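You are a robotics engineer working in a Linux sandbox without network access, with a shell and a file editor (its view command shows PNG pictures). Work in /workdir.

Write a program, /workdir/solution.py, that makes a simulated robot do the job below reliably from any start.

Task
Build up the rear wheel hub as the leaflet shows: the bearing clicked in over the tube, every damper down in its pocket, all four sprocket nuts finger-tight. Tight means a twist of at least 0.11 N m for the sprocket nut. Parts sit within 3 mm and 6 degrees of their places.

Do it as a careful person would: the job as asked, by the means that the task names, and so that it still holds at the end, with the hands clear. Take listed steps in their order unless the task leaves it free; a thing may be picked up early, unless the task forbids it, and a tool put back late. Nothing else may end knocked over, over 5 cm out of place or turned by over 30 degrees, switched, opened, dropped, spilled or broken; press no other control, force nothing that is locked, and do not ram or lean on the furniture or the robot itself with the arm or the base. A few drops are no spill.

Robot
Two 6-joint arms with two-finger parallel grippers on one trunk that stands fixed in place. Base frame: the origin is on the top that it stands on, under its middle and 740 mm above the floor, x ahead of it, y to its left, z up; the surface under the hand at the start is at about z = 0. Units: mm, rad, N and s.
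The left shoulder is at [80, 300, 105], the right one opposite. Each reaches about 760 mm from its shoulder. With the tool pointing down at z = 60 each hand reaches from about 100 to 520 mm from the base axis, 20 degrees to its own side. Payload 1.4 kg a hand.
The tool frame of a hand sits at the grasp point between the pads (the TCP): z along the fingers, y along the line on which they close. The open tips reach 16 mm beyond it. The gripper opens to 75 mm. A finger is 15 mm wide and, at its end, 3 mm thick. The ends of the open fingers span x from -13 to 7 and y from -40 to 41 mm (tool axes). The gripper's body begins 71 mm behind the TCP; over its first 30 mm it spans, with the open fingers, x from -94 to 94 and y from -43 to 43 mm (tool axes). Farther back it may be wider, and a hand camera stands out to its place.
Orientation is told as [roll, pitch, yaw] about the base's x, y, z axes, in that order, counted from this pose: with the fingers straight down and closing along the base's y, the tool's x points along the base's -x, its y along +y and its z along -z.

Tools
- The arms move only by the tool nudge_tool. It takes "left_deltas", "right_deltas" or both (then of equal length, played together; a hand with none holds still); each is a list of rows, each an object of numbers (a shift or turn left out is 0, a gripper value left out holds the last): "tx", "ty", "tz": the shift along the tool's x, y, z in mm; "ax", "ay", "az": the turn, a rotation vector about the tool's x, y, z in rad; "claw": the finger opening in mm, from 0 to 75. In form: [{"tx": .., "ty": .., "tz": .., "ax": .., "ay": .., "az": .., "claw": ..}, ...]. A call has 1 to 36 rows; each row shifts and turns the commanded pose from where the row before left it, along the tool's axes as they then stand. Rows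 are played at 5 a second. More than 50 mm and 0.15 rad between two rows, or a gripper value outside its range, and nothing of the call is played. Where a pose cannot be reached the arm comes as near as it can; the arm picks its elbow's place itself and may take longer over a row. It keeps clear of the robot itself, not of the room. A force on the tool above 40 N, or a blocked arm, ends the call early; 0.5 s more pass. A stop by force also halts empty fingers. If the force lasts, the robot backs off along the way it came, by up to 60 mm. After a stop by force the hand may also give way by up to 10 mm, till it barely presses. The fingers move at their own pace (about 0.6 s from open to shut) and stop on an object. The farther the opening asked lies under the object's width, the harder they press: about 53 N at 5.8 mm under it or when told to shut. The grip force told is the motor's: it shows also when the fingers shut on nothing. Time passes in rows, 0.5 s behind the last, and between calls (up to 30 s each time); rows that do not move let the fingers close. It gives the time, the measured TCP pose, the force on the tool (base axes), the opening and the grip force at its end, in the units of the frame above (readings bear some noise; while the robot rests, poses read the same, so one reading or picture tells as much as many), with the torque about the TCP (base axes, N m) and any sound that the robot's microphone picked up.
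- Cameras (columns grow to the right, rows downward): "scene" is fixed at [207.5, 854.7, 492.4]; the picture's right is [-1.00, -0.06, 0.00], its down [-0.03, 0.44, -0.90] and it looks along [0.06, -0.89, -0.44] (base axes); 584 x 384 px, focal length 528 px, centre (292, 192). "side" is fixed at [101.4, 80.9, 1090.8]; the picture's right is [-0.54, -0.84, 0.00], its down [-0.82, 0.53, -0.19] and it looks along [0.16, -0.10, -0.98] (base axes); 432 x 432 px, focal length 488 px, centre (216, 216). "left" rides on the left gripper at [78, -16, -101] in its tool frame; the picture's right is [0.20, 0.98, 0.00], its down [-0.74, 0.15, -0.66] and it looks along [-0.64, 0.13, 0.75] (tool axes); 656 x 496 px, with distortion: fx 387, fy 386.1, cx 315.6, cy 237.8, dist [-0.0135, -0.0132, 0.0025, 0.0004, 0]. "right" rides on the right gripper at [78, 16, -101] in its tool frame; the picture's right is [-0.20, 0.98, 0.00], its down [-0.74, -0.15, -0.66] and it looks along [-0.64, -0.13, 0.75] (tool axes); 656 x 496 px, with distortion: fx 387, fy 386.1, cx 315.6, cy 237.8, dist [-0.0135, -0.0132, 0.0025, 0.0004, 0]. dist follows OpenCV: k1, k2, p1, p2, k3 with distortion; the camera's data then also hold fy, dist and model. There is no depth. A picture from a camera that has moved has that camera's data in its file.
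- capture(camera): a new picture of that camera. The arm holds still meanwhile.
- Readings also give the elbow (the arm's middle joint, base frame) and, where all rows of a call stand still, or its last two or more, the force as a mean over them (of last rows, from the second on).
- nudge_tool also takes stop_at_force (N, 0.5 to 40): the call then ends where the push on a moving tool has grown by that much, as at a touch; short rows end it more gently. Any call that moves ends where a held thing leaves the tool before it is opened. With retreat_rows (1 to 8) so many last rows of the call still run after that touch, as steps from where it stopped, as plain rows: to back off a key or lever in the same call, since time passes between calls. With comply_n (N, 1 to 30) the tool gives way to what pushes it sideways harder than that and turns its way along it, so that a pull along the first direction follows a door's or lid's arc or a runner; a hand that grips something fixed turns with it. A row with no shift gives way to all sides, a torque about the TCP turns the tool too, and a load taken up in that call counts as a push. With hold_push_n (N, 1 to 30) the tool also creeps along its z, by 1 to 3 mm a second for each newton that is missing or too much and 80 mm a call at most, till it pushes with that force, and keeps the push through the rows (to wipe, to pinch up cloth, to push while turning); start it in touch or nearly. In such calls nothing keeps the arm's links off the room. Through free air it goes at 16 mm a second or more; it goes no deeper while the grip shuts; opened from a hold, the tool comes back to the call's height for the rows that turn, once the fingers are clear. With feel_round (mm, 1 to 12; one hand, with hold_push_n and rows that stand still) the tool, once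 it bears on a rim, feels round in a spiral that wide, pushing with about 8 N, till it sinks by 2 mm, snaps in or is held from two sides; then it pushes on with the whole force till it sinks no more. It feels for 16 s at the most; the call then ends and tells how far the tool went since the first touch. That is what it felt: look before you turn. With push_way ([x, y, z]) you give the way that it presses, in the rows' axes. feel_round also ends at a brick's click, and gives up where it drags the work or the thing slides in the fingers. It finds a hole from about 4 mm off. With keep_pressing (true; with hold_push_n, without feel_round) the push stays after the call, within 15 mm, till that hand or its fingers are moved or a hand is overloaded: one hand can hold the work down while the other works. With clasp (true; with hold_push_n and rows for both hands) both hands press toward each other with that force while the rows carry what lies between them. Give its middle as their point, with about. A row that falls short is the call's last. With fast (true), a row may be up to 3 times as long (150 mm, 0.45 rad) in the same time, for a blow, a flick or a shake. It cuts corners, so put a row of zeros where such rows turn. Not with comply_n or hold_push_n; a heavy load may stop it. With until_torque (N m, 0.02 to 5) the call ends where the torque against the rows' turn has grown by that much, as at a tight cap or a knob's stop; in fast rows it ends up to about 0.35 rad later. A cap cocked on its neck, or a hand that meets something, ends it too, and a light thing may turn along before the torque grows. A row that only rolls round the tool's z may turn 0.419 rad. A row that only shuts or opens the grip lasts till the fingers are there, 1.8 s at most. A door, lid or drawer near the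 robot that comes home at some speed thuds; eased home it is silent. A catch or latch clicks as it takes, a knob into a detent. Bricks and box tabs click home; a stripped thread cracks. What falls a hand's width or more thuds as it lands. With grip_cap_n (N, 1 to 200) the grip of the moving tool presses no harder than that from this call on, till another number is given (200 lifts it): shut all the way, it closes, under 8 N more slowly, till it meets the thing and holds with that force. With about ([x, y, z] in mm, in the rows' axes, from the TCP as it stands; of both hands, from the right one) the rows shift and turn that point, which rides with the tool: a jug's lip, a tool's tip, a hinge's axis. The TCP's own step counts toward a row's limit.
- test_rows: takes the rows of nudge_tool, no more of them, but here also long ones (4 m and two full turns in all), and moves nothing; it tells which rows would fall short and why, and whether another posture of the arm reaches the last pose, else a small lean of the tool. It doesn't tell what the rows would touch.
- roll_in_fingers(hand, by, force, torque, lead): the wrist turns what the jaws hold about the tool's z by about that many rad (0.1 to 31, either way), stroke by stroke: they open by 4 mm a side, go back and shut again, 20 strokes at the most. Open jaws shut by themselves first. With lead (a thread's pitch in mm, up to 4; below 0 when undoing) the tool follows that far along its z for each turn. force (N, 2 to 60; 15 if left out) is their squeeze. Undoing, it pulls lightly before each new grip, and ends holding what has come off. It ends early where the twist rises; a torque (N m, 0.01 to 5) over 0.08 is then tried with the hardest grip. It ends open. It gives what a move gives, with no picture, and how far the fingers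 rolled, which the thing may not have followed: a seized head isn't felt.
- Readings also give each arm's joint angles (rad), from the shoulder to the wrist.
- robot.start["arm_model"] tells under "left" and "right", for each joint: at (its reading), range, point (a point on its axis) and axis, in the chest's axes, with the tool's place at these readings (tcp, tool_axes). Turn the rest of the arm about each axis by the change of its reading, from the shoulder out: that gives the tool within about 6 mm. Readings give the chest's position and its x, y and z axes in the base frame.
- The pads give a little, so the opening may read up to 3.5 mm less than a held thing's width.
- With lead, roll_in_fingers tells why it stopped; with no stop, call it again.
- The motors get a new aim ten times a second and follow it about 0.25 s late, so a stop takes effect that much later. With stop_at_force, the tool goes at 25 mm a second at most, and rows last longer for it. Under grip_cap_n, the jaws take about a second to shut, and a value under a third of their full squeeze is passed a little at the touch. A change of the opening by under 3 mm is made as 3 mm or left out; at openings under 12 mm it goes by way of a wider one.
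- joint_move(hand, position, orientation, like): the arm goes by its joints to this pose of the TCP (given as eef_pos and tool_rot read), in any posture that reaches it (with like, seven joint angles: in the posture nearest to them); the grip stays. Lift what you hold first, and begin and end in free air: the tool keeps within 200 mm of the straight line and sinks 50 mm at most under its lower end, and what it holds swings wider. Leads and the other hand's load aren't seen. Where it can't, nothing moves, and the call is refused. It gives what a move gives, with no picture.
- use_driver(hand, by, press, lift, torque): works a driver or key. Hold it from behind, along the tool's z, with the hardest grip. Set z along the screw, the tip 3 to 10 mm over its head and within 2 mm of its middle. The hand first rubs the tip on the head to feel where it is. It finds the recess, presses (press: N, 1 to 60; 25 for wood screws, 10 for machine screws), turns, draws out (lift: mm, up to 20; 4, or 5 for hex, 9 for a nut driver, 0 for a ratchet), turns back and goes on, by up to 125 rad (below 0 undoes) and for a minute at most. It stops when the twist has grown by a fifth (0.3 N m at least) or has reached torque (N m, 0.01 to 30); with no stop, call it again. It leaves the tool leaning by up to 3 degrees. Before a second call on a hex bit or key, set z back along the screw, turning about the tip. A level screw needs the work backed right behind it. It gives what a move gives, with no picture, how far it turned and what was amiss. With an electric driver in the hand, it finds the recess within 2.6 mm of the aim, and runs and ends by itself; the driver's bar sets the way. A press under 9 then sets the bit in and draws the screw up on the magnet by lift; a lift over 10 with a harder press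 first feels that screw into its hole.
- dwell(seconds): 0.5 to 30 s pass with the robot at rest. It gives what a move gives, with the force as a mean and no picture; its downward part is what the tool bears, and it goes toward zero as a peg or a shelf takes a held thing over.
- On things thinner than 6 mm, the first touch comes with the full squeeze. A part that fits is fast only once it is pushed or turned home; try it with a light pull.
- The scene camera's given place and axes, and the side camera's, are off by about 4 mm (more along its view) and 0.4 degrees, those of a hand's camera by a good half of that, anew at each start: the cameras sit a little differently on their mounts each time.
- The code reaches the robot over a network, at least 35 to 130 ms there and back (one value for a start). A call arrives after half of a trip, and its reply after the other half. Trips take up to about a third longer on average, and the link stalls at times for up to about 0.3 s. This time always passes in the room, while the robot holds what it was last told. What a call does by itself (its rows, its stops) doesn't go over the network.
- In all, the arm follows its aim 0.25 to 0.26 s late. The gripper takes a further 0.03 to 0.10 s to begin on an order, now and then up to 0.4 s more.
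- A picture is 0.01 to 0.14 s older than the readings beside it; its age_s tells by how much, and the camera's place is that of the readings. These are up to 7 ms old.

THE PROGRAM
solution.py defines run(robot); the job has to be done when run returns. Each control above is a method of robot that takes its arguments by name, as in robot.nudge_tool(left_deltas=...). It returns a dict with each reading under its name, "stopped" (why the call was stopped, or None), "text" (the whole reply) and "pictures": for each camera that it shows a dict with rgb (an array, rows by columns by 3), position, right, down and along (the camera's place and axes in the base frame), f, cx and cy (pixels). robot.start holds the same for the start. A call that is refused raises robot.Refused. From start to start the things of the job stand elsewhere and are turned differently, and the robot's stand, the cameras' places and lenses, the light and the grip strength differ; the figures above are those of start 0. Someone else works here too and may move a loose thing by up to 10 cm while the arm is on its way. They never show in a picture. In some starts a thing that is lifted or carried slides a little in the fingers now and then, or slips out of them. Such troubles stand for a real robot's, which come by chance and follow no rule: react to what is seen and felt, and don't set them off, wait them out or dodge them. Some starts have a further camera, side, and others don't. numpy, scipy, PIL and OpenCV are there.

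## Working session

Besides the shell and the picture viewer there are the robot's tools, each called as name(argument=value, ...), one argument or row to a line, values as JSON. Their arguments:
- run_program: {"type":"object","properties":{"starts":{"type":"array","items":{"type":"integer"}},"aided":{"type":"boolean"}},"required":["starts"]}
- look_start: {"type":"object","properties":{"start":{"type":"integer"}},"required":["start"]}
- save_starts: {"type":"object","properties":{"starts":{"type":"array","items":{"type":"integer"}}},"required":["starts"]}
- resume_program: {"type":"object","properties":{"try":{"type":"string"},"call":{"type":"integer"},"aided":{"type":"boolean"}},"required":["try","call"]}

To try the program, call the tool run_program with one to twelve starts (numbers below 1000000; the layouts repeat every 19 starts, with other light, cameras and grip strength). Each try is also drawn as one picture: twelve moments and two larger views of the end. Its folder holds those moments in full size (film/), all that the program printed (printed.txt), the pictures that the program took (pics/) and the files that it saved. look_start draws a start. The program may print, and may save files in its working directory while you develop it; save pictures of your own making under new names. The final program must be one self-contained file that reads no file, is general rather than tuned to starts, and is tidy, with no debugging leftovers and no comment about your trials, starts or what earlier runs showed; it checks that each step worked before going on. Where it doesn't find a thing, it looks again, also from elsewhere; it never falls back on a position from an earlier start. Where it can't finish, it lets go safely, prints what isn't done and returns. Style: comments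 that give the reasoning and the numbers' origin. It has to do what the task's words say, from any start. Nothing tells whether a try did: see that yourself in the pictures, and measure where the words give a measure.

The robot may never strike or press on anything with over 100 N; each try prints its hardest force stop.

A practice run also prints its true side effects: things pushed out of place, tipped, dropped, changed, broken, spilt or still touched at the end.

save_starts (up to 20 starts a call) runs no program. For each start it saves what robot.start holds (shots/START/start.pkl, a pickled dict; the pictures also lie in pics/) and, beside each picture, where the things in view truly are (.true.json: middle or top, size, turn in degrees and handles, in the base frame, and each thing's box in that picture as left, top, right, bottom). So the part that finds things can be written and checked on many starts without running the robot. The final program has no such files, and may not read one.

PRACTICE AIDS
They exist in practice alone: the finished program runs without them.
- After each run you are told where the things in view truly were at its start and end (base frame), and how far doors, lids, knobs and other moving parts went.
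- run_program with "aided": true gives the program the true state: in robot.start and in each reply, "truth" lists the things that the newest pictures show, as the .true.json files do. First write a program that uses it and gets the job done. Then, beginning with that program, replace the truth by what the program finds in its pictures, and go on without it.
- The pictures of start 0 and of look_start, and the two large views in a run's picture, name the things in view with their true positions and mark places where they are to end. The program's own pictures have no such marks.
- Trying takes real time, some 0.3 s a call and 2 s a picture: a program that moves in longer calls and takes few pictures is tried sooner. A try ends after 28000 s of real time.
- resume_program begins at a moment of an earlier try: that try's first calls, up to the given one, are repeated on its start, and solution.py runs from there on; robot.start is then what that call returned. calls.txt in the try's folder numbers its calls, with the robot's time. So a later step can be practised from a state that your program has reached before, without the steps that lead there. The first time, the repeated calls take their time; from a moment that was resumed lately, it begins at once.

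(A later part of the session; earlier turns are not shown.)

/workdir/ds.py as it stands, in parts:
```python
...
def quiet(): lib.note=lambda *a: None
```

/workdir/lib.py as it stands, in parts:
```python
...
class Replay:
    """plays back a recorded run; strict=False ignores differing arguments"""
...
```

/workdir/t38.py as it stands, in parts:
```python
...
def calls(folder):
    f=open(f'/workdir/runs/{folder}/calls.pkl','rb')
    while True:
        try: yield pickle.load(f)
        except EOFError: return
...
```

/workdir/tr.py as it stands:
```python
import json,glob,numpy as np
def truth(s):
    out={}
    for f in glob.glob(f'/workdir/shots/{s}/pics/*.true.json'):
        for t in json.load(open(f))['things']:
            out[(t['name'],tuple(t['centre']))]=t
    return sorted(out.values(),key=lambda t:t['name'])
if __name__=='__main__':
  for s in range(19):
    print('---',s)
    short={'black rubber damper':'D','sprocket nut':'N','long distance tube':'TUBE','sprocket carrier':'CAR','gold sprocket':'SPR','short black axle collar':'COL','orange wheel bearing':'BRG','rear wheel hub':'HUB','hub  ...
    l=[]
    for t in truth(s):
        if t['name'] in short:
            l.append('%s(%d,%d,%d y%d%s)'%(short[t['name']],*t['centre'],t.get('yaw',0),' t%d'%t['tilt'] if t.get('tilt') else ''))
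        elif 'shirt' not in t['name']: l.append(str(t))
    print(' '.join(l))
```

```bash
cd /workdir && cat src/70_hands.py
```

```text
# ---------------------------------------------------------------- going about and looking

# Joint angles of the right arm from which its camera covers its half of the table; mirrored for the left.
SURVEY = np.array([[-0.1, -0.2, 1.76, 1.4, -0.42, 1.86], [0.12, -0.46, 1.98, 1.41, -0.45, 1.93],
                   [0.06, -0.33, 1.89, 1.41, 0.46, -1.03], [0.64, 0.39, 1.14, 1.12, 0.47, -1.77],
                   [0.71, 0.24, 1.29, 1.32, 0.45, -1.88], [0.0, -0.74, 1.97, 1.41, 0.17, -1.19],
                   [-0.35, -0.55, 2.02, 1.41, 0.46, -1.76]])
PARK = np.array([-0.35, -0.55, 1.9, 1.4, 0, 0])
LOOKOUT_RANGE = [-0.9, -0.8, 0.6, 0.8, -0.6, -1.95], [1.3, 0.9, 2.3, 1.47, 0.6, 1.95]
CELLS = np.array([[x, y, BOARD_TOP] for x in range(130, 551, 35) for y in range(-520, 521, 40)])  # the table within reach
FLEX = 0.3  # the joints give 2.2 N/mm and the links 7 N/mm: for each mm of lag that is read, the links bend by this


class Stuck(Exception):
    """The job can't be finished."""


def own(arm, q):
    return q * [-arm.side, 1, 1, 1, -arm.side, -arm.side]


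def in_axes(pose, spread):
    """The covariance in world axes of six deviations about and along a pose's own axes."""
    axes = np.kron(np.eye(2), pose[:3, :3])
    return axes @ np.diag(np.square(spread)) @ axes.T


def closeness(eyes, points):
    """From 0 to 1. A nut is plain to see from within 260 mm and 40 degrees of straight above."""
    distance = np.linalg.norm(points - eyes, axis=-1)
    return np.minimum(1, 260 / distance) ** 3 * np.minimum(1, (eyes - points)[..., 2] / distance / 0.75) ** 2


def sharpness(view, points):
    """How well a view shows each point and 20 mm around it, from 0 to 1."""
    return view.shows(points[:, None] + ring_points(20, 0, 6)).mean(1) ** 2 * closeness(place(view.pose), points)


class Eyes:
    """Knows what is where, and keeps that up to date."""

    def __init__(self, robot):
        self.room, self.arms = Room(), [Arm(robot, "right"), Arm(robot, "left")]
        self.samples = {}  # a view of each arm with its fingers open
        self.lost = []  # things that weren't where they were expected
        self.ghosts = []  # parts that seemed to be there from afar, and weren't from near

    # ---- going about

    def travel(self, arm, goal, opening=None):
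        for other in self.arms:
            if other is not arm:
                self.park(other)
        self.go(arm, goal, opening)

    def go(self, arm, goal, opening=None):
        arm.bias = np.zeros(3)
        for corners in islice(self.room.routes(arm, goal, max(arm.opening, opening or 0)), 8):
            path = np.vstack([arm.goal, arm.filled(corners), goal])
            arm.trim = np.zeros(6)
            if arm.can_play(path):
                arm.play(path, None if opening is None else {max(0, len(path) - 4): opening})
                return arm.find_command()
        arm.barred.append(goal)
        raise Trouble("the %s hand has no clear way" % arm.name)

    def park(self, arm):
        if np.abs(arm.goal - own(arm, PARK)).max() > 0.05:
            self.go(arm, own(arm, PARK))

    # ---- finding things

    def survey(self, wanted):
        """Calibrates both arms, and finds everything. Until then the hands stay over 150 mm up."""
        room, views = self.room, []
        for arm in self.arms:
            arm.play(arm.filled([own(arm, PARK)]), {0: OPEN})
        for swing in (0.0, 0.12, -0.12):
            for arm in self.arms:
                for q in own(arm, SURVEY + [swing, 0, 0, 0, 0, 0]):
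                    arm.play(arm.filled([q]))
                    views.append(arm.look())
                arm.play(arm.filled([own(arm, PARK)]))
                arm.fingers, self.samples[arm] = find_fingers(arm, views[-len(SURVEY):]), views[-1]
            landmarks = calibrate(Calibration(self.arms), views)
            if len(landmarks) == 4:
                break
        else:
            raise Stuck("the board, the hub, the carrier and the sprocket aren't all to be seen")
        room.furnish(landmarks)
        room.things += find_leaflet([view.behind(room.besides(room.board, room.mat)) for view in views], room.board)
        wanted = [kind for kind in wanted if kind in RESTS]
        room.things += find_parts(views, views, room.board, room.mat, room.besides(), wanted)
        note([(thing.kind.name, thing.middle.round(), int(tilt_of(thing.pose) / DEG)) for thing in room.things])
        self.seek(list((Counter(wanted) - Counter(thing.kind for thing in room.things)).elements()), views=views)

    def look_out(self, points, need, screens):
        """Takes a free hand to where its camera shows the most of the points that need a look."""
        options = []
        for arm in (arm for arm in self.arms if not arm.held):
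            q = own(arm, self.room.chance.uniform(*LOOKOUT_RANGE, (5000, 6)))
            tools = arm.tool_at(q)
            # 105 mm clears what else lies about the table.
            q = q[(tools[:, 2, 3] > 105) & (tools[:, 2, 3] < 240) & (tools[:, 2, 2] < -0.65) & (tools[:, 0, 3] > 120) & (arm.spare(q) > 0.03)]
            cameras = arm.camera_at(q)
            x, y, z = np.moveaxis(apply(inverse(cameras), points), -1, 0)
            merit = ((np.abs(x) < 0.65 * z) & (np.abs(y + 0.2 * z) < 0.3 * z)) * closeness(place(cameras)[:, None], points) @ need
            q = q[np.argsort(-merit)[:60]]
            for joints in q[self.room.clearance(arm, q, OPEN) > 25][:20]:
                options.append((sharpness(self.samples[arm].taken_from(joints).behind(screens), points) @ need, arm, joints))
        for _, arm, joints in sorted(options, key=lambda option: -option[0])[:6]:
            try:
                self.travel(arm, joints, OPEN)
                return arm.look()
            except Trouble:
                if arm.reply["stopped"]:
                    raise
        raise Trouble("there is no place to look from")

    def look_at(self, point):
        """A view of a point on the assembly, from where a hand is if that will do."""
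        for arm in self.arms:
            view = self.samples[arm].taken_from(arm.joints).behind([])
            if arm.opening > 70 and view.framed(view.pixels(point[None]))[0] and np.linalg.norm(place(view.pose) - point) < 250:
                return arm.look()
        return self.look_out(point[None], np.ones(1), self.room.besides(*self.room.assembly))

    def seek(self, wanted, near=None, views=()):
        """Looks from ever new places for a thing of each wanted kind, first around a point. Returns the kinds not found."""
        room, wanted, views = self.room, list(wanted), list(views)
        need = np.ones(len(CELLS)) if near is None else 0.02 + np.exp(-(np.linalg.norm((CELLS - near)[:, :2], axis=1) / 110) ** 2)
        base_lost = room.base.kind in wanted
        for view in views if wanted else []:
            need *= 1 - 0.8 * sharpness(view.behind(room.besides()), CELLS)
        for look in range(22):
            if wanted and near is not None and near[2] > 45 and not base_lost:
                self.seek_on_top(wanted, near, look)
            if not wanted:
                break
            known = room.besides(*(room.assembly if base_lost else []))
            view = self.look_out(CELLS, need, known).behind(known)
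            views.append(view)
            need *= 1 - 0.85 * sharpness(view, CELLS)
            levels = [room.base.level] if base_lost else [BOARD_TOP, FEET[SPROCKET], 0.0]
            found = [big_thing_in(view, kind, levels) for kind in wanted if kind not in RESTS]
            # One miss from near may be the near view's fault; two at one place aren't, unless the part is nowhere else.
            ghosts = [ghost for ghost in self.ghosts if sum(np.linalg.norm(ghost.middle - other.middle) < 12 for other in self.ghosts) > 1]
            ghosts = ghosts if look < 8 else []
            small = [kind for kind in wanted if kind in RESTS]
            found += find_parts([view], views[-6:], room.board, room.mat, known + ghosts, small, True) if small else []
            note("  seek", [kind.name for kind in wanted], view.arm.name, place(view.pose).round(), [(one.kind.name, one.middle.round(), int(tilt_of(one.pose) / DEG)) for one in found if one])
            note("view", view, *[one for one in found if one])
            for thing in filter(None, found):
                wanted.remove(thing.kind)
                if thing.kind is room.base.kind:
                    room.move_assembly(aligned(thing.kind, thing.pose, room.base.pose))
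                else:
                    room.things.append(thing)
        return wanted

    def seek_on_top(self, wanted, near, look):
        """Looks on the big things for a part that fell from near: at once on one that lay below, and later on each in turn."""
        room = self.room
        stands = sorted([room.base] + room.loose(CARRIER, SPROCKET), key=lambda thing: np.linalg.norm((thing.middle - near)[:2]))
        below = np.linalg.norm((stands[0].middle - near)[:2]) < 100
        if look % 2 == 0 and (below or look > 2):
            stand = stands[0 if look < 6 else look // 2 % len(stands)]
            top = apply(stand.pose, ring_points(55, DECKS[stand.kind], 8))
            part = fallen_on(self.look_out(top, np.ones(len(top)), []), wanted[0], stand, room.things)
            if part:
                room.things.append(part)
                wanted.pop(0)

    def lose(self, thing, why):
        """Marks a thing to be sought, and gives the step up for now."""
        self.lost.append(thing)
        if thing is not self.room.base:
            self.room.things.remove(thing)
        raise Trouble("the %s %s" % (thing.kind.name, why))

    # ---- seeing from near

    def heed_board(self, view, point):
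        """Shifts the arm's model to suit the board's edge near a point. A finger may have a millimetre to spare there."""
        board = self.room.board
        edges = BOARD_RIM[::3][np.linalg.norm(apply(board.pose, BOARD_RIM[::3, :3]) - point, axis=1) < 90]
        if abs(beyond_board(board, point)) < 40 and len(edges):
            shape = Shape([edges])
            start = slid(shape, board.pose, view.behind(self.room.besides()), 14, 1.5)[1]
            fit = Fit(shape, start, [view], [1e-4, 1e-4, 1e-4, 3, 3, 0.05], (5, 3, 2), board.pose)
            if fit.share > 0.5 and fit.count > 12:
                view.arm.bias = view.arm.bias + place(board.pose) - place(fit.pose)
            note("  board", round(fit.share, 2), round(fit.count), view.arm.bias)

    def see_part(self, part, view):
        """Brings a loose part's pose up to date."""
        kind, shape, board = part.kind, part.kind.shape, self.room.board
        self.heed_board(view, part.middle)
        if view.behind(self.room.besides(part)).shows(apply(part.pose, kind.points)).mean() < 0.3:
            return  # it is hidden from here, so the fingers will have to tell
        if kind in RESTS:
            seen = polished([part], [view], board)
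            if not seen or seen.contrast < 0.66:
                # Some sides of a part show few edges, so what was seen from other sides isn't given up lightly.
                other = polished(sightings_at(view, part.middle, [kind], board, True)[:2], [view], board)
                note("   other", seen and (round(seen.score), round(seen.contrast, 2)), other and (round(other.score), round(other.contrast, 2), int(tilt_of(other.pose) / DEG)))
                if not seen or other and other.score > 1.3 * max(seen.score, 0) + (2 if other.contrast > 0.62 else 10):
                    seen = other
            note("  see", kind.name, seen and (round(seen.score), round(seen.contrast, 2), seen.flat, difference(seen.pose, part.pose) * [57, 57, 57, 1, 1, 1], "z", seen.pose[2, 3]))
            note("view", view, seen or part)
            if not seen or seen.contrast < (0.46 if looks_like(kind, seen.pose, view) else 0.72):
                self.ghosts.append(part)
                self.lose(part, "isn't where it was")
            part.pose, part.flat = seen.pose, seen.flat
        else:
            expected, give = (levelled(part.pose, part.level), 0.003) if part.flat else (part.pose, 0.05)
            fit = Fit(shape, slid(shape, part.pose, view, 14, 1.5)[1], [view], [give, give, 0.05, 5, 5, 1.5], (4, 3, 2, 2), expected)
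            note("  see", kind.name, fit.share, fit.count, difference(fit.pose, part.pose) * [57, 57, 57, 1, 1, 1])
            note("view", view, Thing(kind, fit.pose))
            if fit.share < 0.55:
                self.lose(part, "isn't where it was")
            part.pose = turned_right(shape, fit.pose, view)

    def see_held(self, plan, view, doubt=0.6):
        """Brings the pose of the part in the fingers up to date. It may have tipped about the pads, or slid.

        doubt: 1 just after the grasp, and less later, or the picture's bias in distance would add up.
        """
        arm, part, shape = plan.arm, plan.part, plan.part.kind.shape
        view.behind(self.room.assembly)

        def fitted(tips, reach, spread):
            poses = [view.tool @ about(plan.grip.pad, turn(Y, tip * DEG)) @ arm.hold for tip in tips]
            starts = [slid(shape, pose, view, reach, reach / 16 + 0.5, level=False)[1] for pose in poses]
            return likeliest(shape, starts, view, in_axes(view.tool, spread), poses)

        fit = fitted([0], 8, [0.02, 0.05, 0.05, 2 * doubt, 0.55, 0.7 * doubt])
        if fit.contrast < 0.62 or fit.share < 0.5:
            wide = fitted([0, -5, 5, -10, 10, -17, 17, -26, 26], 24, [0.05, 0.08, 0.1, 3, 1, 2.5])
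            note("  wide", round(fit.share, 2), round(fit.score), round(fit.contrast, 2), "->", round(wide.share, 2), round(wide.score), round(wide.contrast, 2))
            # Over a seat a false fit can borrow the seat's edges, but it finds no larger share of the part's.
            if wide.score > 1.2 * fit.score + 10 and wide.share > fit.share + 0.08 and wide.contrast > min(0.6, fit.contrast + 0.15):
                fit = wide
        note("  held", part.kind.name, round(fit.share, 2), round(fit.score), round(fit.contrast, 2), difference(inverse(view.tool) @ fit.pose, arm.hold) * [57, 57, 57, 1, 1, 1], arm.opening)
        note("view", view, Thing(part.kind, fit.pose))
        if fit.contrast < (0.35 if shape.dark else 0.42):
            raise Trouble("the %s doesn't show in the fingers" % part.kind.name)
        part.pose, arm.hold = fit.pose, rigid(inverse(view.tool) @ fit.pose)

    def fit_base(self, view, flex=0.0):
        """Where the base shows. flex: how far the arm is bent up by a touch, which its readings don't tell."""
        room, base = self.room, self.room.base
        view.behind(room.besides(*room.assembly[:room.assembly.index(base) + 1]))
        expected = shift(z=-flex) @ levelled(base.pose, base.level)
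        give, shape, last = 0.003 + 0.008 * abs(flex), base.kind.shape, shift(z=-flex) @ base.pose
        # A carrier in the fingers hides nearly all of the hub; what little shows can't tell that it has gone.
        plain = len(view.edges_of(shape, last)) > 24
        # Where it isn't as last seen, the hand may have shoved it, turned it or tipped it.
        for reach, yaws, tip in [(8, [0], 0), (24, range(-12, 13, 3), 0.02)] if plain else [(2, [0], 0)]:
            starts = [slid(shape, last @ turn(Z, yaw * DEG), view, reach, reach / 16 + 0.5) for yaw in yaws]
            spread = [give + tip, give + tip, 0.03 + 3 * tip, 3, 3, 0.7 + abs(flex) + 50 * tip]
            fit = Fit(shape, max(starts, key=lambda start: start[0])[1], [view], spread, (4, 3, 2, 2), expected)
            note("  base", base.kind.name, round(fit.share, 2), round(fit.count), difference(fit.pose, levelled(base.pose, base.level)) * [57, 57, 57, 1, 1, 1])
            note("view", view, Thing(base.kind, fit.pose))
            if fit.share > 0.5 and fit.count > 4:
                return turned_right(shape, fit.pose, view)
        if plain:
            self.lose(base, "isn't where it was")
        return last

    def see_base(self, view):
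        self.room.move_assembly(self.fit_base(view))

    def see_seated(self, plan):
        """Finds a part in its seat: how far above home it stands, and its tilt. Both are None if it doesn't show."""
        part, seat, shape = plan.part, plan.seat, plan.part.kind.shape
        view = self.look_at(apply(self.room.base.pose @ plan.end, part.kind.middle * [1, 1, 0]))
        self.see_base(view)
        view.behind(self.room.besides(part))
        home = self.room.base.pose @ shift(z=-seat.depth) @ plan.end
        fit = likeliest(shape, list(shift(z=np.arange(0, seat.depth + 1, 2.5)) @ home), view, [0.02, 0.02, 0.03, 0.6, 0.6, 2])
        if fit.contrast < 0.6 or fit.share < 0.55:
            middle = apply(home, part.kind.middle)
            cocked = [slid(shape, shift(z=high) @ about(middle, turn(axis, tilt * DEG)) @ home, view, 8, 1.5)[1]
                      for high in (0.3 * seat.depth, 0.7 * seat.depth) for tilt in (8, 18) for axis in ring_points(1, 0, 8)]
            free = likeliest(shape, cocked, view, [0.1, 0.1, 0.05, 2, 2, 3])
            note("  cocked?", round(fit.share, 2), round(fit.score), round(fit.contrast, 2), "->", round(free.share, 2), round(free.score), round(free.contrast, 2))
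            fit = free if free.score > 1.3 * fit.score + 15 else fit
        high, tilt = (apply(fit.pose, part.kind.middle) - apply(home, part.kind.middle))[2], tilt_of(inverse(home) @ fit.pose)
        note("  seated", part.kind.name, round(fit.share, 2), round(fit.score), round(fit.contrast, 2), "high", float(high), "tilt", float(tilt / DEG), difference(fit.pose, home)[3:5])
        note("view", view, Thing(part.kind, fit.pose))
        if fit.contrast < 0.5:
            return None, None
        part.pose = fit.pose
        return high, tilt

    def nut_depth(self, plan, guess):
        """How far a nut has gone down its stud, or None. On the stud's axis the picture tells it to 0.2 mm."""
        view = plan.arm.look()
        self.see_base(view)
        mouth = self.room.base.pose @ plan.end
        poses = [mouth @ shift(z=-guess - more) @ turn(Z, yaw * DEG) for more in (-2, -0.7, 0.7, 2) for yaw in (0, 20, 40)]
        fit = likeliest(NUT.shape, poses, view.behind([]), [0.01, 0.01, 0.2, 0.2, 0.2, 1.5])
        depth = place(mouth)[2] - place(fit.pose)[2]
        note("  nut depth", float(depth), "guess", float(guess), round(fit.share, 2), round(fit.contrast, 2), plan.arm.opening, plan.arm.twist)
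        note("view", view, Thing(NUT, fit.pose))
        return depth if fit.contrast > 0.56 else None
```

```bash
cd /workdir && cat t64.py t63.py ds.py | head -120; python3 t64.py 049_start252 right 422 434; sed -n '426,432p' runs/049_start252/calls.txt | cut -c1-400; ls runs/049_start252 | head -30; ls runs/049_start252/film
```

```text
from ds import *
import sys
quiet(); R=Replay(sys.argv[1]); a=sys.argv[2]
np.set_printoptions(precision=3,suppress=True,linewidth=220)
for n in range(int(sys.argv[3]),int(sys.argv[4])):
    name,kw,r=R.calls[n]
    if name=='nudge_tool' and isinstance(r,dict):
        print(n,len(kw.get(a+'_deltas',[])),np.array(r[a+'_eef_pos']),np.array(r[a+'_tool_rot']),'F',np.array(r[a+'_contact_force']),'T',np.array(r[a+'_ft_torque']),'q',np.array(r[a+'_joint angles']))
from ds import *
import sys
quiet(); r=Run(sys.argv[1]); half=float(sys.argv[2]); ims=[]
for n in map(int,sys.argv[3:]):
    v=r.view(n).behind([]); p=apply(v.tool,[8,0,22.]); ims.append(crop(v,[],p,half,700,str(n),0.55))
sheet(ims,2)
# dev: perception data set from recorded runs
from lib import *
import lib, re, os
from tr import truth as layout_truth
RUNS=['007_start%d'%s for s in (23,24,25,26,27,29,31,34,35,37)]+['035_start%d'%s for s in (38,41,47,49)]+['036_start%d'%s for s in (42,44,48,56,57)]
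KN={k.name:k for k in RESTS}
class Run:
    def __init__(s,name):
        s.name=name; s.start=int(name.split('start')[1]); s.R=R=Replay(name); s.arms={k:Arm(R,k) for k in ('left','right')}
        f=f'/workdir/runs/{name}/cal2.pkl'
        if not os.path.exists(f):
            if name.startswith('007'):
                arms,views,L,T,W=calibrated(s.start); lf=find_leaflet(views,L[BOARD]); L[LEAFLET]=lf; arms={a.name:a for a in arms}
            else:
                job=ck(name+'/survey'); arms={a.name:a for a in job.arms}; L={t.kind:t for t in job.room.things}
            pickle.dump(({k:(a.errors,a.fingers) for k,a in arms.items()},{k.name:L[k].pose for k in (BOARD,HUB,CARRIER,SPROCKET,LEAFLET) if L.get(k)}),open(f,'wb'))
        A,P=pickle.load(open(f,'rb'))
        for k,a in s.arms.items(): a.errors,a.fingers=A[k]
        s.L={k:Thing(k,P[k.name]) for k in (BOARD,HUB,CARRIER,SPROCKET,LEAFLET) if k.name in P}
        s.board=s.L[BOARD]; tr=layout_truth(s.start%19); b=[t for t in tr if 'board' in t['name']][0]['centre']; W=s.board.pose@shift(-b[0],-b[1],0)
        s.T=[(KN[NAMES[t['name']]],apply(W,t['centre']),t['tilt']) for t in tr if NAMES.get(t['name']) in KN]
        s.room=room=Room(); room.furnish(s.L)
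        s.caps=[n for n,c in enumerate(R.calls) if c[0]=='capture']
        for n in s.caps[:14]: k=R.calls[n][1]['camera']; s.arms[k].casts.append(colour_cast(R.calls[n][2]['pictures'][k]))
        lg=f'/workdir/runs/{name}/log.txt'; s.log=open(lg).read().split('\n') if os.path.exists(lg) else []
    def view(s,n):
        name,kw,r=s.R.calls[n]; a=s.arms[kw['camera']]; p=r['pictures'][a.name]
        a.opening=next((c[2][a.name+'_gripper_width'] for c in s.R.calls[n::-1] if isinstance(c[2],dict) and a.name+'_gripper_width' in c[2]))
        a.joints=backward(a.side,camera_pose(p)@inverse(a.mount)); v=HandView(a,p); v.n=n; return v
    def survey(s): return [s.view(n) for n in s.caps[:14]]
    def lines(s,pat): return [(int(l[1:].split()[0]),l) for l in s.log if re.search(pat,l)]
    def nearest(s,p,kind=None):
        return min((t for t in s.T if kind is None or t[0] is kind),key=lambda t:np.linalg.norm(t[1]-p))
def crop(v,things,point,half=40,size=240,label='',gm=0.75):
    px=v.pixels(np.array(point,float)); sc=size/(2*half*v.focal[0]/np.linalg.norm(place(v.pose)-point))
    M=np.array([[sc,0,size/2-sc*px[0]],[0,sc,size/2-sc*px[1]]]); im=cv2.warpAffine((255*(v.rgb[:,:,::-1]/255)**gm).astype(np.uint8),M,(size,size),flags=cv2.INTER_CUBIC)
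    for t in things:
        E=carried(t.pose,v.edges_of(t.kind.shape,t.pose))
        for u in (v.pixels(E[:,:3])@M[:,:2].T+M[:,2]) if len(E) else []: cv2.circle(im,(int(u[0]*16),int(u[1]*16)),10,(0,0,255),-1,cv2.LINE_AA,4)
    im=np.ascontiguousarray(im[::-1,::-1])
    for i,l in enumerate(label.split('\n')): cv2.putText(im,l,(2,11+12*i),0,.38,(0,255,255),1,cv2.LINE_AA)
    return im
def sheet(ims,cols=6,out='/workdir/v/a.png'):
    ims=list(ims); ims+=[ims[0]*0]*(-len(ims)%cols); cv2.imwrite(out,np.vstack([np.hstack(ims[i:i+cols]) for i in range(0,len(ims),cols)]))
def quiet(): lib.note=lambda *a: None
422 12 [281.1 -21.6 155. ] [-0.089 -0.075  2.704] F [-1.   0.1 -0.3] T [ 0.02 -0.01 -0.02] q [ 0.981  0.227  0.     1.443  1.393  1.484 -1.717]
424 3 [285.4 -28.1 134.8] [-0.103 -0.051  2.799] F [1.9 1.7 0.9] T [-0.02  0.02 -0.07] q [ 0.963  0.182  0.     1.585  1.288  1.496 -1.829]
426 6 [285.8 -27.  127.2] [-0.114 -0.021  2.827] F [0.9 1.8 9. ] T [-0.04  0.11  0.01] q [ 0.974  0.166  0.     1.639  1.234  1.52  -1.85 ]
428 15 [248.3 -30.3 148.5] [0.04  0.045 1.121] F [-11.8  -5.1  -2.2] T [ 0.94 -1.49  0.08] q [ 0.965  0.457  0.     1.178  1.559  1.538 -0.155]
429 2 [245.1 -31.2 153. ] [0.039 0.037 1.114] F [-4.3  3.8 13.7] T [-0.12 -0.98  0.17] q [ 0.97   0.44   0.     1.182  1.562  1.538 -0.143]
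426 565.5 s nudge_tool
427 565.6 s capture
428 569.7 s nudge_tool
429 571.4 s nudge_tool
430 571.5 s test_rows
431 571.5 s test_rows
432 571.6 s test_rows
calls.pkl
calls.txt
film
film.png
left10.ck
left11.ck
left12.ck
left4.ck
left5.ck
left6.ck
left7.ck
left8.ck
left9.ck
log.txt
o0035.jpg
o0041.jpg
o0044.jpg
o0046.jpg
o0048.jpg
o0050.jpg
o0052.jpg
o0054.jpg
o0056.jpg
o0064.jpg
o0071.jpg
o0077.jpg
o0088.jpg
o0091.jpg
o0093.jpg
o0095.jpg
00_0s.png
01_26s.png
02_78s.png
03_103s.png
04_130s.png
05_165s.png
06_222s.png
07_275s.png
08_340s.png
09_420s.png
10_549s.png
11_655s.png
```

```bash
cd /workdir && cat src/65_plans.py
```

```text
# ---------------------------------------------------------------- how to hold a part, and where it goes

class Grip:
    """A way to hold a part, in the part's frame.

    The fingers close on point, along the y axis turned by yaw, and their tips reach overlap beyond it.
    The tool leans by lean about that closing line. slack is how much wider than width they come down.
    endwise: the fingers close along the z axis instead, on the ends of a part that lies on its side.
    """

    def __init__(self, point, yaw, overlap, lean, width, slack=12.0, cost=0.0, endwise=0):
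        self.lean, self.width, self.opening = lean * DEG, width, min(width + slack, OPEN)
        facing = turn(Z, yaw * DEG) @ turn(X, endwise * 90 * DEG)
        self.closing = facing[:3, 1]
        self.cost = cost + (lean / 16) ** 2
        # The pad's middle moves toward -x as the fin widens.
        self.pad = np.array([0.5 - 0.3 * overlap, 0, TIP - overlap])
        self.tool = shift(*point) @ facing @ TOOL_DOWN @ turn(Y, self.lean) @ shift(*-self.pad)

    def as_held(self, hold):
        """The grip as it has turned out."""
        grip = copy.copy(self)
        grip.tool = inverse(hold)
        return grip


def leans(most, step=8):
    return range(-most, most + 1, step)


def damper_grips(height, overlap, leans):
    """Across one block from its inner face to its rim, or along it from the slot to its end."""
    across = [Grip((37.9, 12.8 * side, height), 103 * side + half, overlap, lean, 31.7)
              for side in (1, -1) for half in (0, 180) for lean in leans]
    along = [Grip((41.5, 21.5 * side, height), half, overlap, lean, 31.0, 7.0, 1.5)
             for side in (1, -1) for half in (0, 180) for lean in leans]
    return across + along


# Grips that leave a part's lower end free to enter its seat.
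FINE_GRIPS = {
    TUBE: [Grip((0, 0, 38), 0, 5, lean, 19.0) for lean in leans(24)],
    BEARING: [Grip((0, 0, 10), 0, 2.5, lean, 36.6) for lean in leans(16)],
    DAMPER: damper_grips(15, 4, leans(24)),
    CARRIER: [Grip((0, 0, 30), 0, 4, lean, 50.0) for lean in leans(16, 4)],
    # Through two neighbouring lightening holes, whose nearest edges are 44.6 mm apart; less deep where it lies flat.
    SPROCKET: [Grip((24.05, 24.05, 3), 45 + half, overlap, lean, 48.0, 15.0, cost)
               for overlap, cost in ((2.5, 0), (1.3, 6)) for half in (0, 180) for lean in leans(8, 4)],
    # Leaning back brings the wrist over the nut, so that it can turn farther at a long reach.
    NUT: [Grip((0, 0, 8.5), 0, 4, lean, 12.8) for lean in range(-20, 1, 4)],
    COLLAR: [Grip((0, 0, 20), 0, 4, lean, 21.7) for lean in leans(24)],
}
# Grips from any side, to shift a part or to stand it up.
ANY_LEAN = range(-180, 180, 6)
ROUGH_GRIPS = {
    TUBE: [Grip((0, 0, 28), 0, 3.5, lean, 19.0) for lean in ANY_LEAN],
    BEARING: [Grip((0, 0, 6), 0, 2.5, lean, 36.6) for lean in ANY_LEAN],
    DAMPER: damper_grips(11, 4, ANY_LEAN),
    # The pads may meet a nut's flats (12.8) or its flange (17). Close by the board's edge it is taken by its very top.
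    NUT: [Grip((0, 0, 3.5 if abs(lean) > 125 else height), yaw, 2, lean, 15.5, slack, cost) for yaw in (0, 15, 30, 45)
          for height, slack, cost in ((7.5, 10, 0), (11, 5, 10)) for lean in ANY_LEAN],
    COLLAR: [Grip((0, 0, 14), 0, 3.5, lean, 21.7) for lean in ANY_LEAN],
}
# These only fetch a lying part out of a corner; they can't stand it up.
END_GRIPS = {kind: [Grip(kind.middle, 0, overlap, lean, kind.height, 7, 0, way) for way in (1, -1) for lean in leans(30, 6)]
             for kind, overlap in ((NUT, -0.5), (COLLAR, 1.0), (TUBE, 1.0), (BEARING, 0.0))}
# From how many degrees of tilt a part that is let go rights itself: about half the angle at which it would tip.
RIGHTS_ITSELF = {TUBE: 10, COLLAR: 20, BEARING: 40, DAMPER: 30, NUT: 40}
HOVER = 42.0  # how far back along the tool a part is looked at before it is taken
OVER_MOUTH = 8.0  # how far above its seat's mouth a part has to go straight


def all_round(count):
    return turn(Z, np.arange(count) * 2 * np.pi / count)


def symmetries(kind):
    turns = all_round(kind.folds or 24)
    return np.vstack([turns, turns @ shift(z=kind.height) @ ON_HEAD]) if kind in (TUBE, BEARING, COLLAR) else turns


def fingertips_on(point, opening, halves=(0,)):
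    return [Grip(point, half, 0, lean, opening, 0) for half in halves for lean in leans(12, 4)]


class Seat:
    """Where a kind of part goes, in the frame of the base that takes it.

    mouths:  its poses as it is about to enter; any free one will do. depth: how far it then goes down.
    stages:  how far the fingers are told to bring it, and how far it must then be seen to be in; step by step.
    ledge:   how far under the mouth a part that misses it can come to stand, on a chamfer; None if that varies.
    twist:   by how many degrees it may be turned to find its way.
    presses: ways to set the fingertips on its top.
    """

    def __init__(self, mouths, depth, stages, ledge, twist=0, presses=()):
        self.mouths, self.depth, self.stages, self.ledge, self.twist, self.presses = mouths, depth, stages, ledge, twist * DEG, presses
        self.entry, self.enough = stages[-1]


SEATS = {
    TUBE: Seat(shift(z=SEAT_FLOOR) @ all_round(24), 44.3, [(9, 6), (20, 14)], 0.7, 18, fingertips_on((0, 0, 44), 12)),
    BEARING: Seat(shift(z=BOSS_TOP) @ all_round(24), 9.7, [(8, 3)], 0.7, 18, fingertips_on((0, 0, 12), 24)),
    DAMPER: Seat(shift(z=HUB_HEIGHT) @ all_round(4), 22, [(8.5, 6)], None, 2, fingertips_on((39, 0, 20), 26, (0, 180))),
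    CARRIER: Seat(shift(z=POCKET_FLOOR + 20) @ all_round(4), 14, [(6, 2.6), (15, 11)], None, 3, fingertips_on((0, 0, CARRIER_BOSS), 38)),
    SPROCKET: Seat(shift(z=STUD_TOP) @ all_round(4), STUD_TOP - CARRIER_DISC, [(6, 2.6), (17, 13)], None, 1.5, fingertips_on((0, 0, 6), 60)),
    NUT: Seat(shift(*STUDS.T) @ shift(z=STUD_TOP), STUD_TOP - SPROCKET_TOP, [(8.5, 2.4)], 0.0),
    COLLAR: Seat(shift(z=CARRIER_BOSS + 0.2) @ all_round(24), 12.2, [(8, 5), (12.5, 8.5)], 0.7, 18, fingertips_on((0, 0, 24), 13)),
}
TURN_STEPS = np.arange(120) * 3 * DEG


def turning_room(arm, grip, pose, heights):
    """For each of TURN_STEPS, the joints' room with a nut that is turned clockwise by it from a pose."""
    tools = shift(z=np.array(heights)[:, None]) @ pose @ turn(Z, -TURN_STEPS) @ grip.tool
    return arm.spare(arm.joints_for(tools)).min(0)


class Plan:
    """An arm takes a part with a grip, and brings it to end: a mouth in the base's frame, or a pose on the table."""

    def __init__(self, cost, part, arm, grip, symmetry, end, seats):
        self.cost, self.part, self.arm, self.grip, self.symmetry, self.end, self.seats = cost, part, arm, grip, symmetry, end, seats
        self.seat, self.origin = SEATS[part.kind], part.pose @ symmetry

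    def ending(self, cost, end, seats):
        plan = copy.copy(self)
        plan.cost, plan.end, plan.seats = cost, end, seats
        return plan


def cheapest(plans):
    return min((plan for plan in plans if np.isfinite(plan.cost)), key=lambda plan: plan.cost, default=None)


class Planner:
    def __init__(self, room, arms):
        self.room, self.arms = room, arms
        self.failures = Counter()  # by arm and grip, so that another is tried
        self.daring = 0.0  # mm by which the gaps are taken to be wider, where a part can't be reached otherwise

    def ease(self, arm, stages, opening, part, daring=0.0):
        """A cost for passing through tool poses (stages, options): infinite if out of reach or too near a thing.

        daring: mm that are added to the gaps; each also adds 0.012 rad to the joints' room.
        """
        costs = np.full(stages.shape[1], np.inf)
        # Steeper than 70 degrees the gripper's body would meet the table anyway.
        able = np.flatnonzero(stages[0, :, 2, 2] < -0.34)
        if len(able):
            q = arm.joints_for(stages[:, able])
            room = arm.leeway(q).min(0) + 0.012 * daring
            able, q, room = able[room > 0.04], q[:, room > 0.04], room[room > 0.04]
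        if len(able):
            gaps = self.room.clearance(arm, q, opening, [part]) + self.daring + daring
            cost = 0.1 / room + 2 / np.maximum(gaps[0], 0.1) + 8 / np.maximum(gaps[-1], 0.1) + 0.05 * q[0, :, 5] ** 2
            costs[able] = np.where(gaps.min(0) > 0.8, cost, np.inf)
        return costs

    def taking(self, arm, grip, poses, part, daring=0.0):
        tools = poses @ grip.tool
        costs = self.ease(arm, tools @ shift(z=[[0], [-12], [-HOVER]]), grip.opening, part, daring)
        # The camera should have a clear sight of the part from where the hand hovers.
        able = np.isfinite(costs)
        if able.any():
            eyes, middles = place(tools[able] @ shift(z=-HOVER) @ inverse(arm.fingers)), apply(poses[able], part.kind.middle[None])[:, 0]
            sight = middles + np.linspace(0.1, 0.6, 6)[:, None, None] * (eyes - middles)
            costs[able] += np.clip(6 - self.room.gaps(sight, [part], -FAR).min(0), 0, 7)
        # Fingers that close on a slope shove the part before they hold it.
        return costs + 3 * tools[:, 2, 1] ** 2 + 2 * tools[:, 2, 0] ** 2 + 1.5 * self.failures[arm, grip]

    def adapted(self, plan):
        """The grip for a part as a near look shows it, or None. That moves it a little, which mustn't undo a tight plan."""
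        for lean in (0, -3, 3, -6, 6, -10, 10):
            grip = plan.grip.as_held(about(plan.grip.pad, turn(Y, lean * DEG)) @ inverse(plan.grip.tool))
            if np.isfinite(self.taking(plan.arm, grip, plan.part.pose[None], plan.part, 1.2)[0]):
                return grip
        return None

    def seating(self, arm, grip, part, mouths=None):
        """The easiest free mouth for a part that is held so: (cost, its pose in the base's frame)."""
        seat, base, strokes = SEATS[part.kind], self.room.base.pose, 0.0
        filled = [thing.middle[:2] for thing in self.room.assembly if thing.kind is part.kind and thing is not part]
        mouths = np.array([mouth for mouth in mouths or seat.mouths if all(
            np.linalg.norm(apply(base @ mouth, part.kind.middle)[:2] - other) > 20 for other in filled)])
        if part.kind is NUT:
            # A nut starts where the longest clockwise stroke does.
            able = np.array([turning_room(arm, grip, base @ mouth, (-seat.depth, OVER_MOUTH)) > 0.05 for mouth in mouths])
            steps = np.arange(len(TURN_STEPS))
            runs = np.cumprod(able[:, (steps[:, None] + steps) % len(steps)], axis=2).sum(2)
            mouths = mouths @ turn(Z, -TURN_STEPS[runs.argmax(1)] - 9 * DEG)
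            spans = runs.max(1) * TURN_STEPS[1]
            strokes = np.where(spans > 90 * DEG, 16 / np.maximum(spans, 1) - 4, np.inf)
        deepest = seat.depth if part.kind is NUT else seat.enough
        tools = shift(z=[[-deepest], [OVER_MOUTH]]) @ base @ mouths @ grip.tool
        costs = self.ease(arm, tools, grip.width + 5, part) + grip.cost + strokes
        return costs.min(), mouths[costs.argmin()]

    def direct(self, part):
        """The best plan that brings a part to its seat in one go, or None."""
        plans, turns = [], symmetries(part.kind)
        for arm in self.arms:
            for grip in FINE_GRIPS[part.kind]:
                cost, mouth = self.seating(arm, grip, part)
                if np.isfinite(cost):
                    costs = self.taking(arm, grip, part.pose @ turns, part) + cost
                    plans.append(Plan(costs.min(), part, arm, grip, turns[costs.argmin()], mouth, True))
        return cheapest(plans)

    def relayed(self, part):
        """The best plan that puts a part down elsewhere, more upright or within reach of the other arm, or None."""
        turns = symmetries(part.kind)
        for grips in (FINE_GRIPS[part.kind] + ROUGH_GRIPS.get(part.kind, []), END_GRIPS.get(part.kind, [])):
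            takes = []
            for arm in self.arms:
                own = []
                for grip in grips:
                    costs = self.taking(arm, grip, part.pose @ turns, part)
                    own.append(Plan(costs.min() + 0.15 * grip.cost, part, arm, grip, turns[costs.argmin()], None, False))
                takes += [plan for plan in sorted(own, key=lambda plan: plan.cost)[:4] if np.isfinite(plan.cost)]
            plan = self.putting(part, takes)
            if plan:
                return plan
        return None

    def free_spots(self, part):
        """Level places between the arms with room for a hand around the part, the roomiest first."""
        spots, board = np.array([[x, y, 0.0] for x in range(150, 461, 20) for y in range(-260, 341, 20)]), self.room.board
        radius = np.linalg.norm(part.kind.points[:, :2] - part.kind.middle[:2], axis=1).max()
        outside = beyond_board(board, spots)
        spots[:, 2] = np.where(outside < 0, BOARD_TOP, 0)
        free = np.minimum(self.room.gaps(spots + [0, 0, 8], [part, board], -100), np.abs(outside) + 18) - radius
        merit = np.minimum(free, 45) - 0.08 * np.max([np.linalg.norm(spots - arm_base(side), axis=1) for side in (1, -1)], 0)
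        chosen = []
        for spot in spots[[k for k in np.argsort(-merit) if free[k] > (26 if part.kind in RESTS else 8)]]:
            if all(np.linalg.norm(spot - other) > 50 for other in chosen):
                chosen.append(spot)
        return chosen[:8]

    def putting(self, part, takes):
        """The best of these ways to take a part, with the place to put it down from which it gets on best."""
        kind, yaws, options = part.kind, all_round(24), []
        seatings = [(self.seating(arm, grip, part)[0], arm, grip) for arm in self.arms for grip in FINE_GRIPS[kind]]
        seatings = [one for one in sorted(seatings, key=lambda one: one[0])[:8] if np.isfinite(one[0])]
        # A part that can't be brought upright at once is laid on its side, and stood up in a second go.
        tilts = [*range(0, RIGHTS_ITSELF.get(kind, 0) + 1, 10), *([90, 100] if kind in RESTS else [])]
        for spot in self.free_spots(part) if takes else []:
            upright = np.array([set_on(kind, yaw, *spot) for yaw in yaws])
            onward = np.min([self.taking(arm, grip, upright, part) + cost for cost, arm, grip in seatings] + [np.full(24, 30.0)], 0)
            if kind.folds != 1:
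                onward[:] = np.sort(onward)[4]
            for take in takes:
                ways = [(tilt, turn(take.grip.closing, -np.sign(take.grip.lean) * tilt * DEG)) for tilt in tilts]
                # The last resort is to shift it as it lies.
                for tilt, attitude in (ways if take.grip.closing[2] ** 2 < 0.5 else []) + [(130, turn(rotvec(take.origin)))]:
                    ends = yaws @ set_on(kind, attitude, 0, 0, 0)
                    ends[:, :3, 3] += spot
                    costs = self.ease(take.arm, shift(z=[[0.5], [25]]) @ ends @ take.grip.tool, take.grip.opening, part) + onward
                    if np.isfinite(costs.min()):
                        options.append((costs + take.cost + tilt / 5, ends, take))
                        break
        if not options:
            return None
        costs, ends, take = min(options, key=lambda option: option[0].min())
        extra = self.raising(part, ends) if tilt_of(ends[0]) > 60 * DEG else 0
        return take.ending(costs.min(), ends[(costs + extra).argmin()], False)

    def raising(self, part, poses):
        """For each of these poses on its side, the cost of taking a part so aslant that it can be stood up."""
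        turned = (poses[:, None] @ symmetries(part.kind)).reshape(-1, 4, 4)
        grips = [grip for grip in ROUGH_GRIPS[part.kind] if 50 * DEG < abs(grip.lean) < 62 * DEG]
        costs = np.array([self.taking(arm, grip, turned, part) for arm in self.arms for grip in grips])
        return np.minimum(costs.min(0).reshape(len(poses), -1).min(1), 30)

    def regripping(self, plan):
        """The easiest way to get hold again of a nut that is on its stud, or None."""
        plans = []
        for arm in self.arms:
            for grip in FINE_GRIPS[NUT]:
                cost, mouth = self.seating(arm, grip, plan.part, [plan.end])
                plans.append(Plan(cost + self.failures[arm, grip], plan.part, arm, grip, np.eye(4), mouth, True))
        return cheapest(plans)

    def pressing(self, plan):
        """The easiest way to set the fingertips on a part that is home. Its end is that pose of the part."""
        part, plans = plan.part, []
        homes = shift(z=-plan.seat.depth) @ plan.end @ all_round(part.kind.folds or 24)
        for arm in self.arms:
            for grip in plan.seat.presses:
                costs = self.ease(arm, shift(z=[[4], [22]]) @ self.room.base.pose @ homes @ grip.tool, grip.opening, part)
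                # A leaning fingertip touches with a corner, off the part's middle.
                cost = costs.min() + 8 * grip.cost + (arm is not plan.arm) + self.failures[arm, grip]
                plans.append(Plan(cost, part, arm, grip, np.eye(4), homes[costs.argmin()], True))
        return cheapest(plans)
```

```bash
cd /workdir && cat > t68.py <<'E'
from ds import *
import sys
quiet(); R=Replay('049_start252')
np.set_printoptions(precision=3,suppress=True,linewidth=220)
for n in (426,428,429):
    name,kw,r=R.calls[n]
    print(n,{k:v for k,v in kw.items() if 'deltas' not in k})
    for row in kw['right_deltas']: print(np.array(list(row.values())))
    print(r['text'][:1500])
E
python3 t68.py; sed -n 1,200p src/10_frames.py | sed -n '60,200p'
```

```text
426 {}
[ 0.549 -1.965 -0.022  0.003  0.021 -0.033]
[0. 0. 0. 0. 0. 0.]
[ 0.006  0.235  2.489 -0.    -0.     0.   ]
[ 0.008  0.282  2.987 -0.    -0.     0.   ]
[ 0.008  0.282  2.987 -0.    -0.     0.   ]
[ 0.008  0.282  2.987 -0.    -0.     0.   ]
time_s: 565.5
left_eef_pos: [211.2, 355.6, 202.8]
left_tool_rot: [0.002, -0.396, 0.342]
left_contact_force: [-0.6, -0.1, 0.4]
left_ft_torque: [0.0, 0.0, 0.0]
left_gripper_width: 75.0
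left_gripper_force: 0.1
left_joint angles: [-0.353, -0.548, 0.0, 1.902, 1.391, 1.567, -0.01]
left_elbow: [-50.2, 259.0, 330.0]
right_eef_pos: [285.8, -27.0, 127.2]
right_tool_rot: [-0.114, -0.021, 2.827]
right_contact_force: [0.9, 1.8, 9.0]
right_ft_torque: [-0.04, 0.11, 0.01]
right_gripper_width: 15.5
right_gripper_force: 55.0
right_joint angles: [0.974, 0.166, 0.0, 1.639, 1.234, 1.52, -1.85]
right_elbow: [95.9, -246.9, 365.0]
right joints allow a turn about the tool's z of: [4.014, -0.175]
chest position: [-0.1, 0.2, 104.9]
chest axes: [[1.0, 0.0, 0.0001], [0.0, 1.0, 0.0], [-0.0001, 0.0, 1.0]]
428 {}
[-0.492  0.93   1.181 -0.006  0.007  0.122]
[-0.465  0.83   0.131 -0.006  0.008  0.122]
[-0.44   0.818  0.087 -0.006  0.008  0.122]
[-0.419  0.802  0.042 -0.006  0.008  0.122]
[-0.403  0.782 -0.002 -0.006  0.008  0.122]
[-0.394  0.76  -0.045 -0.006  0.008  0.122]
[-0.39   0.737 -0.086 -0.006  0.008  0.122]
[-0.391  0.715 -0.125 -0.006  0.008  0.122]
[-0.398  0.694 -0.162 -0.006  0.008  0.122]
[-0.41   0.675 -0.196 -0.005  0.007  0.122]
[-0.425  0.658 -0.227 -0.005  0.007  0.122]
[-0.444  0.646 -0.255 -0.005  0.007  0.122]
[-0.465  0.637 -0.28  -0.005  0.007  0.122]
[-0.487  0.633 -0.302 -0.005  0.007  0.122]
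[-0.511  0.632 -0.321 -0.006  0.007  0.122]
time_s: 569.7
left_eef_pos: [211.2, 355.4, 202.9]
left_tool_rot: [0.002, -0.396, 0.34]
left_contact_force: [-0.1, 1.7, 0.2]
left_ft_torque: [-0.19, -0.1, -0.02]
left_gripper_width: 75.0
left_gripper_force: 0.0
left_joint angles: [-0.351, -0.548, 0.0, 1.902, 1.391, 1.567, -0.01]
left_elbow: [-50.2, 259.0, 330.0]
right_eef_pos: [248.3, -30.3, 148.5]
right_tool_rot: [0.04, 0.045, 1.121]
right_contact_force: [-11.8, -5.1, -2.2]
right_ft_torque: [0.94, -1.49, 0.08]
right_gripper_width: 15.4
right_gripper_force: 55.2
right_joint angles: [0.965, 0.457, 0.0, 1.178, 1.559, 1.538, -0.155]
right_elbow: [137.9, -188.0, 341.9]
right joints allow a turn about the tool's z of: [0.0, 0.0]
chest position: [-0.1, 0.2, 104.9]
chest axes: [[1.0, 0.0, 0.0003], [0.0, 1.0, -0.0001], [-0.0003, 0.0001, 1.0]]
stops so far: 1, the hardest at 156 N
stopped in row 15 (right hand): the force on the tool passed its limit at 156 N (the readings are from after the stop); the commanded pose is now the measured one
429 {}
[ 0. -0. -0. -0.  0. -0. 23.]
[0. 0. 0. 0. 0. 0.]
time_s: 571.4
left_eef_pos: [211.2, 355.4, 202.8]
left_tool_rot: [0.002, -0.396, 0.34]
left_contact_force: [0.2, 0.6, 2.0]
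left_mean force: [0.85, 0.41, 1.22]
left_ft_torque: [-0.02, 0.0, 0.0]
left_gripper_width: 75.0
left_gripper_force: 0.1
left_joint angles: [-0.351, -0.548, 0.0, 1.902, 1.389, 1.567, -0.01]
left_elbow: [-50.2, 259.0, 330.0]
right_eef_pos: [245.1, -31.2, 153.0]
right_tool_rot: [0.039, 0.037, 1.114]
right_contact_force: [-4.3, 3.8, 13.7]
right_mean force: [-4.63, 3.21, 12.76]
right_ft_torque: [-0.12, -0.98, 0.17]
right_gripper_width: 22.9
right_gripper_force: 0.0
right_joint angles: [0.97, 0.44, 0.0, 1.182, 1.562, 1.538, -0.143]
right_elbow: [134.8, -191.0, 344.2]
right joints allow a turn about the tool's z of: [0.0, 0.0]
chest position: [-0.1, 0.2, 104.9]
chest axes: [[1.0, 0.0, 0.0002], [0.0, 1.0, 0.0], [-0.0002, 0.0, 1.0]]
heard: thud
stops so far: 1, the hardest at 156 N


def place(pose):
    return pose[..., :3, 3]


def rotvec(pose):
    matrices = pose[..., :3, :3]
    return Rotation.from_matrix(matrices.reshape(-1, 3, 3)).as_rotvec().reshape(matrices.shape[:-1])


def rigid(pose):
    """The pose rid of rounding errors, which would grow threefold with each use of inverse in a loop."""
    return shift(*place(pose)) @ turn(rotvec(pose))


def moved(pose, step):
    """The pose turned about its own origin by step[:3] and shifted by step[3:], both in world axes."""
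    result = turn(step[:3]) @ pose
    result[:3, 3] = place(pose) + step[3:]
    return result


def about(point, turning):
    """A turn about the origin, made about a point instead."""
    return shift(*point) @ turning @ shift(*-point)


def difference(pose, other):
    """The step that moves other to pose."""
    return np.concatenate([rotvec(pose @ inverse(other)), place(pose) - place(other)], -1)


def unit(vectors):
    return vectors / (np.linalg.norm(vectors, axis=-1, keepdims=True) + 1e-12)


def tilt_of(pose):
    return np.arccos(np.clip(pose[..., 2, 2], -1, 1))


def yaw_of(pose):
    return np.arctan2(pose[..., 1, 0] - pose[..., 0, 1], pose[..., 0, 0] + pose[..., 1, 1])


def wrap(angle, period=2 * np.pi):
    return (angle + period / 2) % period - period / 2


# ---------------------------------------------------------------- kinematics
# Lengths and limits are those of robot.start["arm_model"]. Six angles serve both arms:
# base yaw, shoulder, elbow, wrist pitch, wrist sway (0 = straight) and roll.

UPPER_ARM, FOREARM, FOREARM_BEND, WRIST_LINK = 264.0, 252.24, 0.2402, 74.1
SHOULDER_OUT, WRIST_TO_TCP = 20.0, np.array([44.0, 0.0, 166.2])
LOWER = np.array([-2.58, -1.535, 0.42, -1.535, -1.535, -2.059])  # the elbow is kept from stretching out
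UPPER = np.array([2.58, 2.059, 3.054, 1.535, 1.535, 2.059])
TOOL_DOWN = np.diag([-1.0, 1.0, -1.0, 1.0])


def arm_base(side):
    return np.array([60.0, 300.0 * side, 105.0])


def arm_points(side, q):
    """The shoulder, the elbow, the wrist's pitch joint and the wrist's middle."""
    upper, fore, wrist = q[..., 1], q[..., 1] + q[..., 2] - FOREARM_BEND, q[..., 1:4].sum(-1)
    angles = np.stack([0 * upper + np.pi / 2, upper, fore, wrist], -1)
    lengths = np.array([SHOULDER_OUT, UPPER_ARM, FOREARM, WRIST_LINK])
    out, up = np.cumsum(lengths * np.sin(angles), -1), np.cumsum(lengths * np.cos(angles), -1)
    return arm_base(side) + np.stack([out * np.cos(q[..., :1]), out * np.sin(q[..., :1]), up], -1)


def forward(side, q):
    pose = turn(Z, q[..., 0]) @ turn(Y, q[..., 1:4].sum(-1) - np.pi) @ turn(X, q[..., 4]) @ turn(Z, q[..., 5])
    pose = pose @ TOOL_DOWN
    pose[..., :3, 3] = arm_points(side, q)[..., 3, :] + pose[..., :3, :3] @ WRIST_TO_TCP
    return pose


def backward(side, pose):
    """The joint angles for a tool pose. Out of reach the elbow comes out stretched, which LOWER rules out."""
    wrist = place(pose) - pose[..., :3, :3] @ WRIST_TO_TCP - arm_base(side)
    yaw = np.arctan2(wrist[..., 1], wrist[..., 0])
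    rest = turn(Z, -yaw) @ pose @ TOOL_DOWN
    sway = -np.arcsin(np.clip(rest[..., 1, 2], -1, 1))
    pitch = np.arctan2(rest[..., 0, 2], rest[..., 2, 2]) + np.pi
    roll = np.arctan2(rest[..., 1, 0], rest[..., 1, 1])
    out = np.hypot(wrist[..., 0], wrist[..., 1]) - SHOULDER_OUT - WRIST_LINK * np.sin(pitch)
    up = wrist[..., 2] - WRIST_LINK * np.cos(pitch)
    bend = np.arccos(np.clip((out ** 2 + up ** 2 - UPPER_ARM ** 2 - FOREARM ** 2) / (2 * UPPER_ARM * FOREARM), -1, 1))
    shoulder = np.arctan2(out, up) - np.arctan2(FOREARM * np.sin(bend), UPPER_ARM + FOREARM * np.cos(bend))
    elbow = bend + FOREARM_BEND
    return np.stack([yaw, shoulder, elbow, pitch - shoulder - elbow, sway, roll], -1)


def lifted(q, angle):
    """The arm swung up about its shoulder. That works where the wrist's limit keeps a level hand from rising."""
    return np.maximum(q - angle * np.eye(6)[1], [-9, -1.0, -9, -9, -9, -9])


def joint_room(q):
    """How far the nearest joint is from its limit, in rad; below zero the pose can't be reached."""
    return np.minimum(q - LOWER, UPPER - q).min(-1)
```

```bash
cd /workdir && python3 t63.py 049_start252 110 423 425 427 433 && ls runs/049_start252/o04[2-4]*
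```

```text
runs/049_start252/o0423.jpg
runs/049_start252/o0425.jpg
runs/049_start252/o0427.jpg
runs/049_start252/o0433.jpg
```

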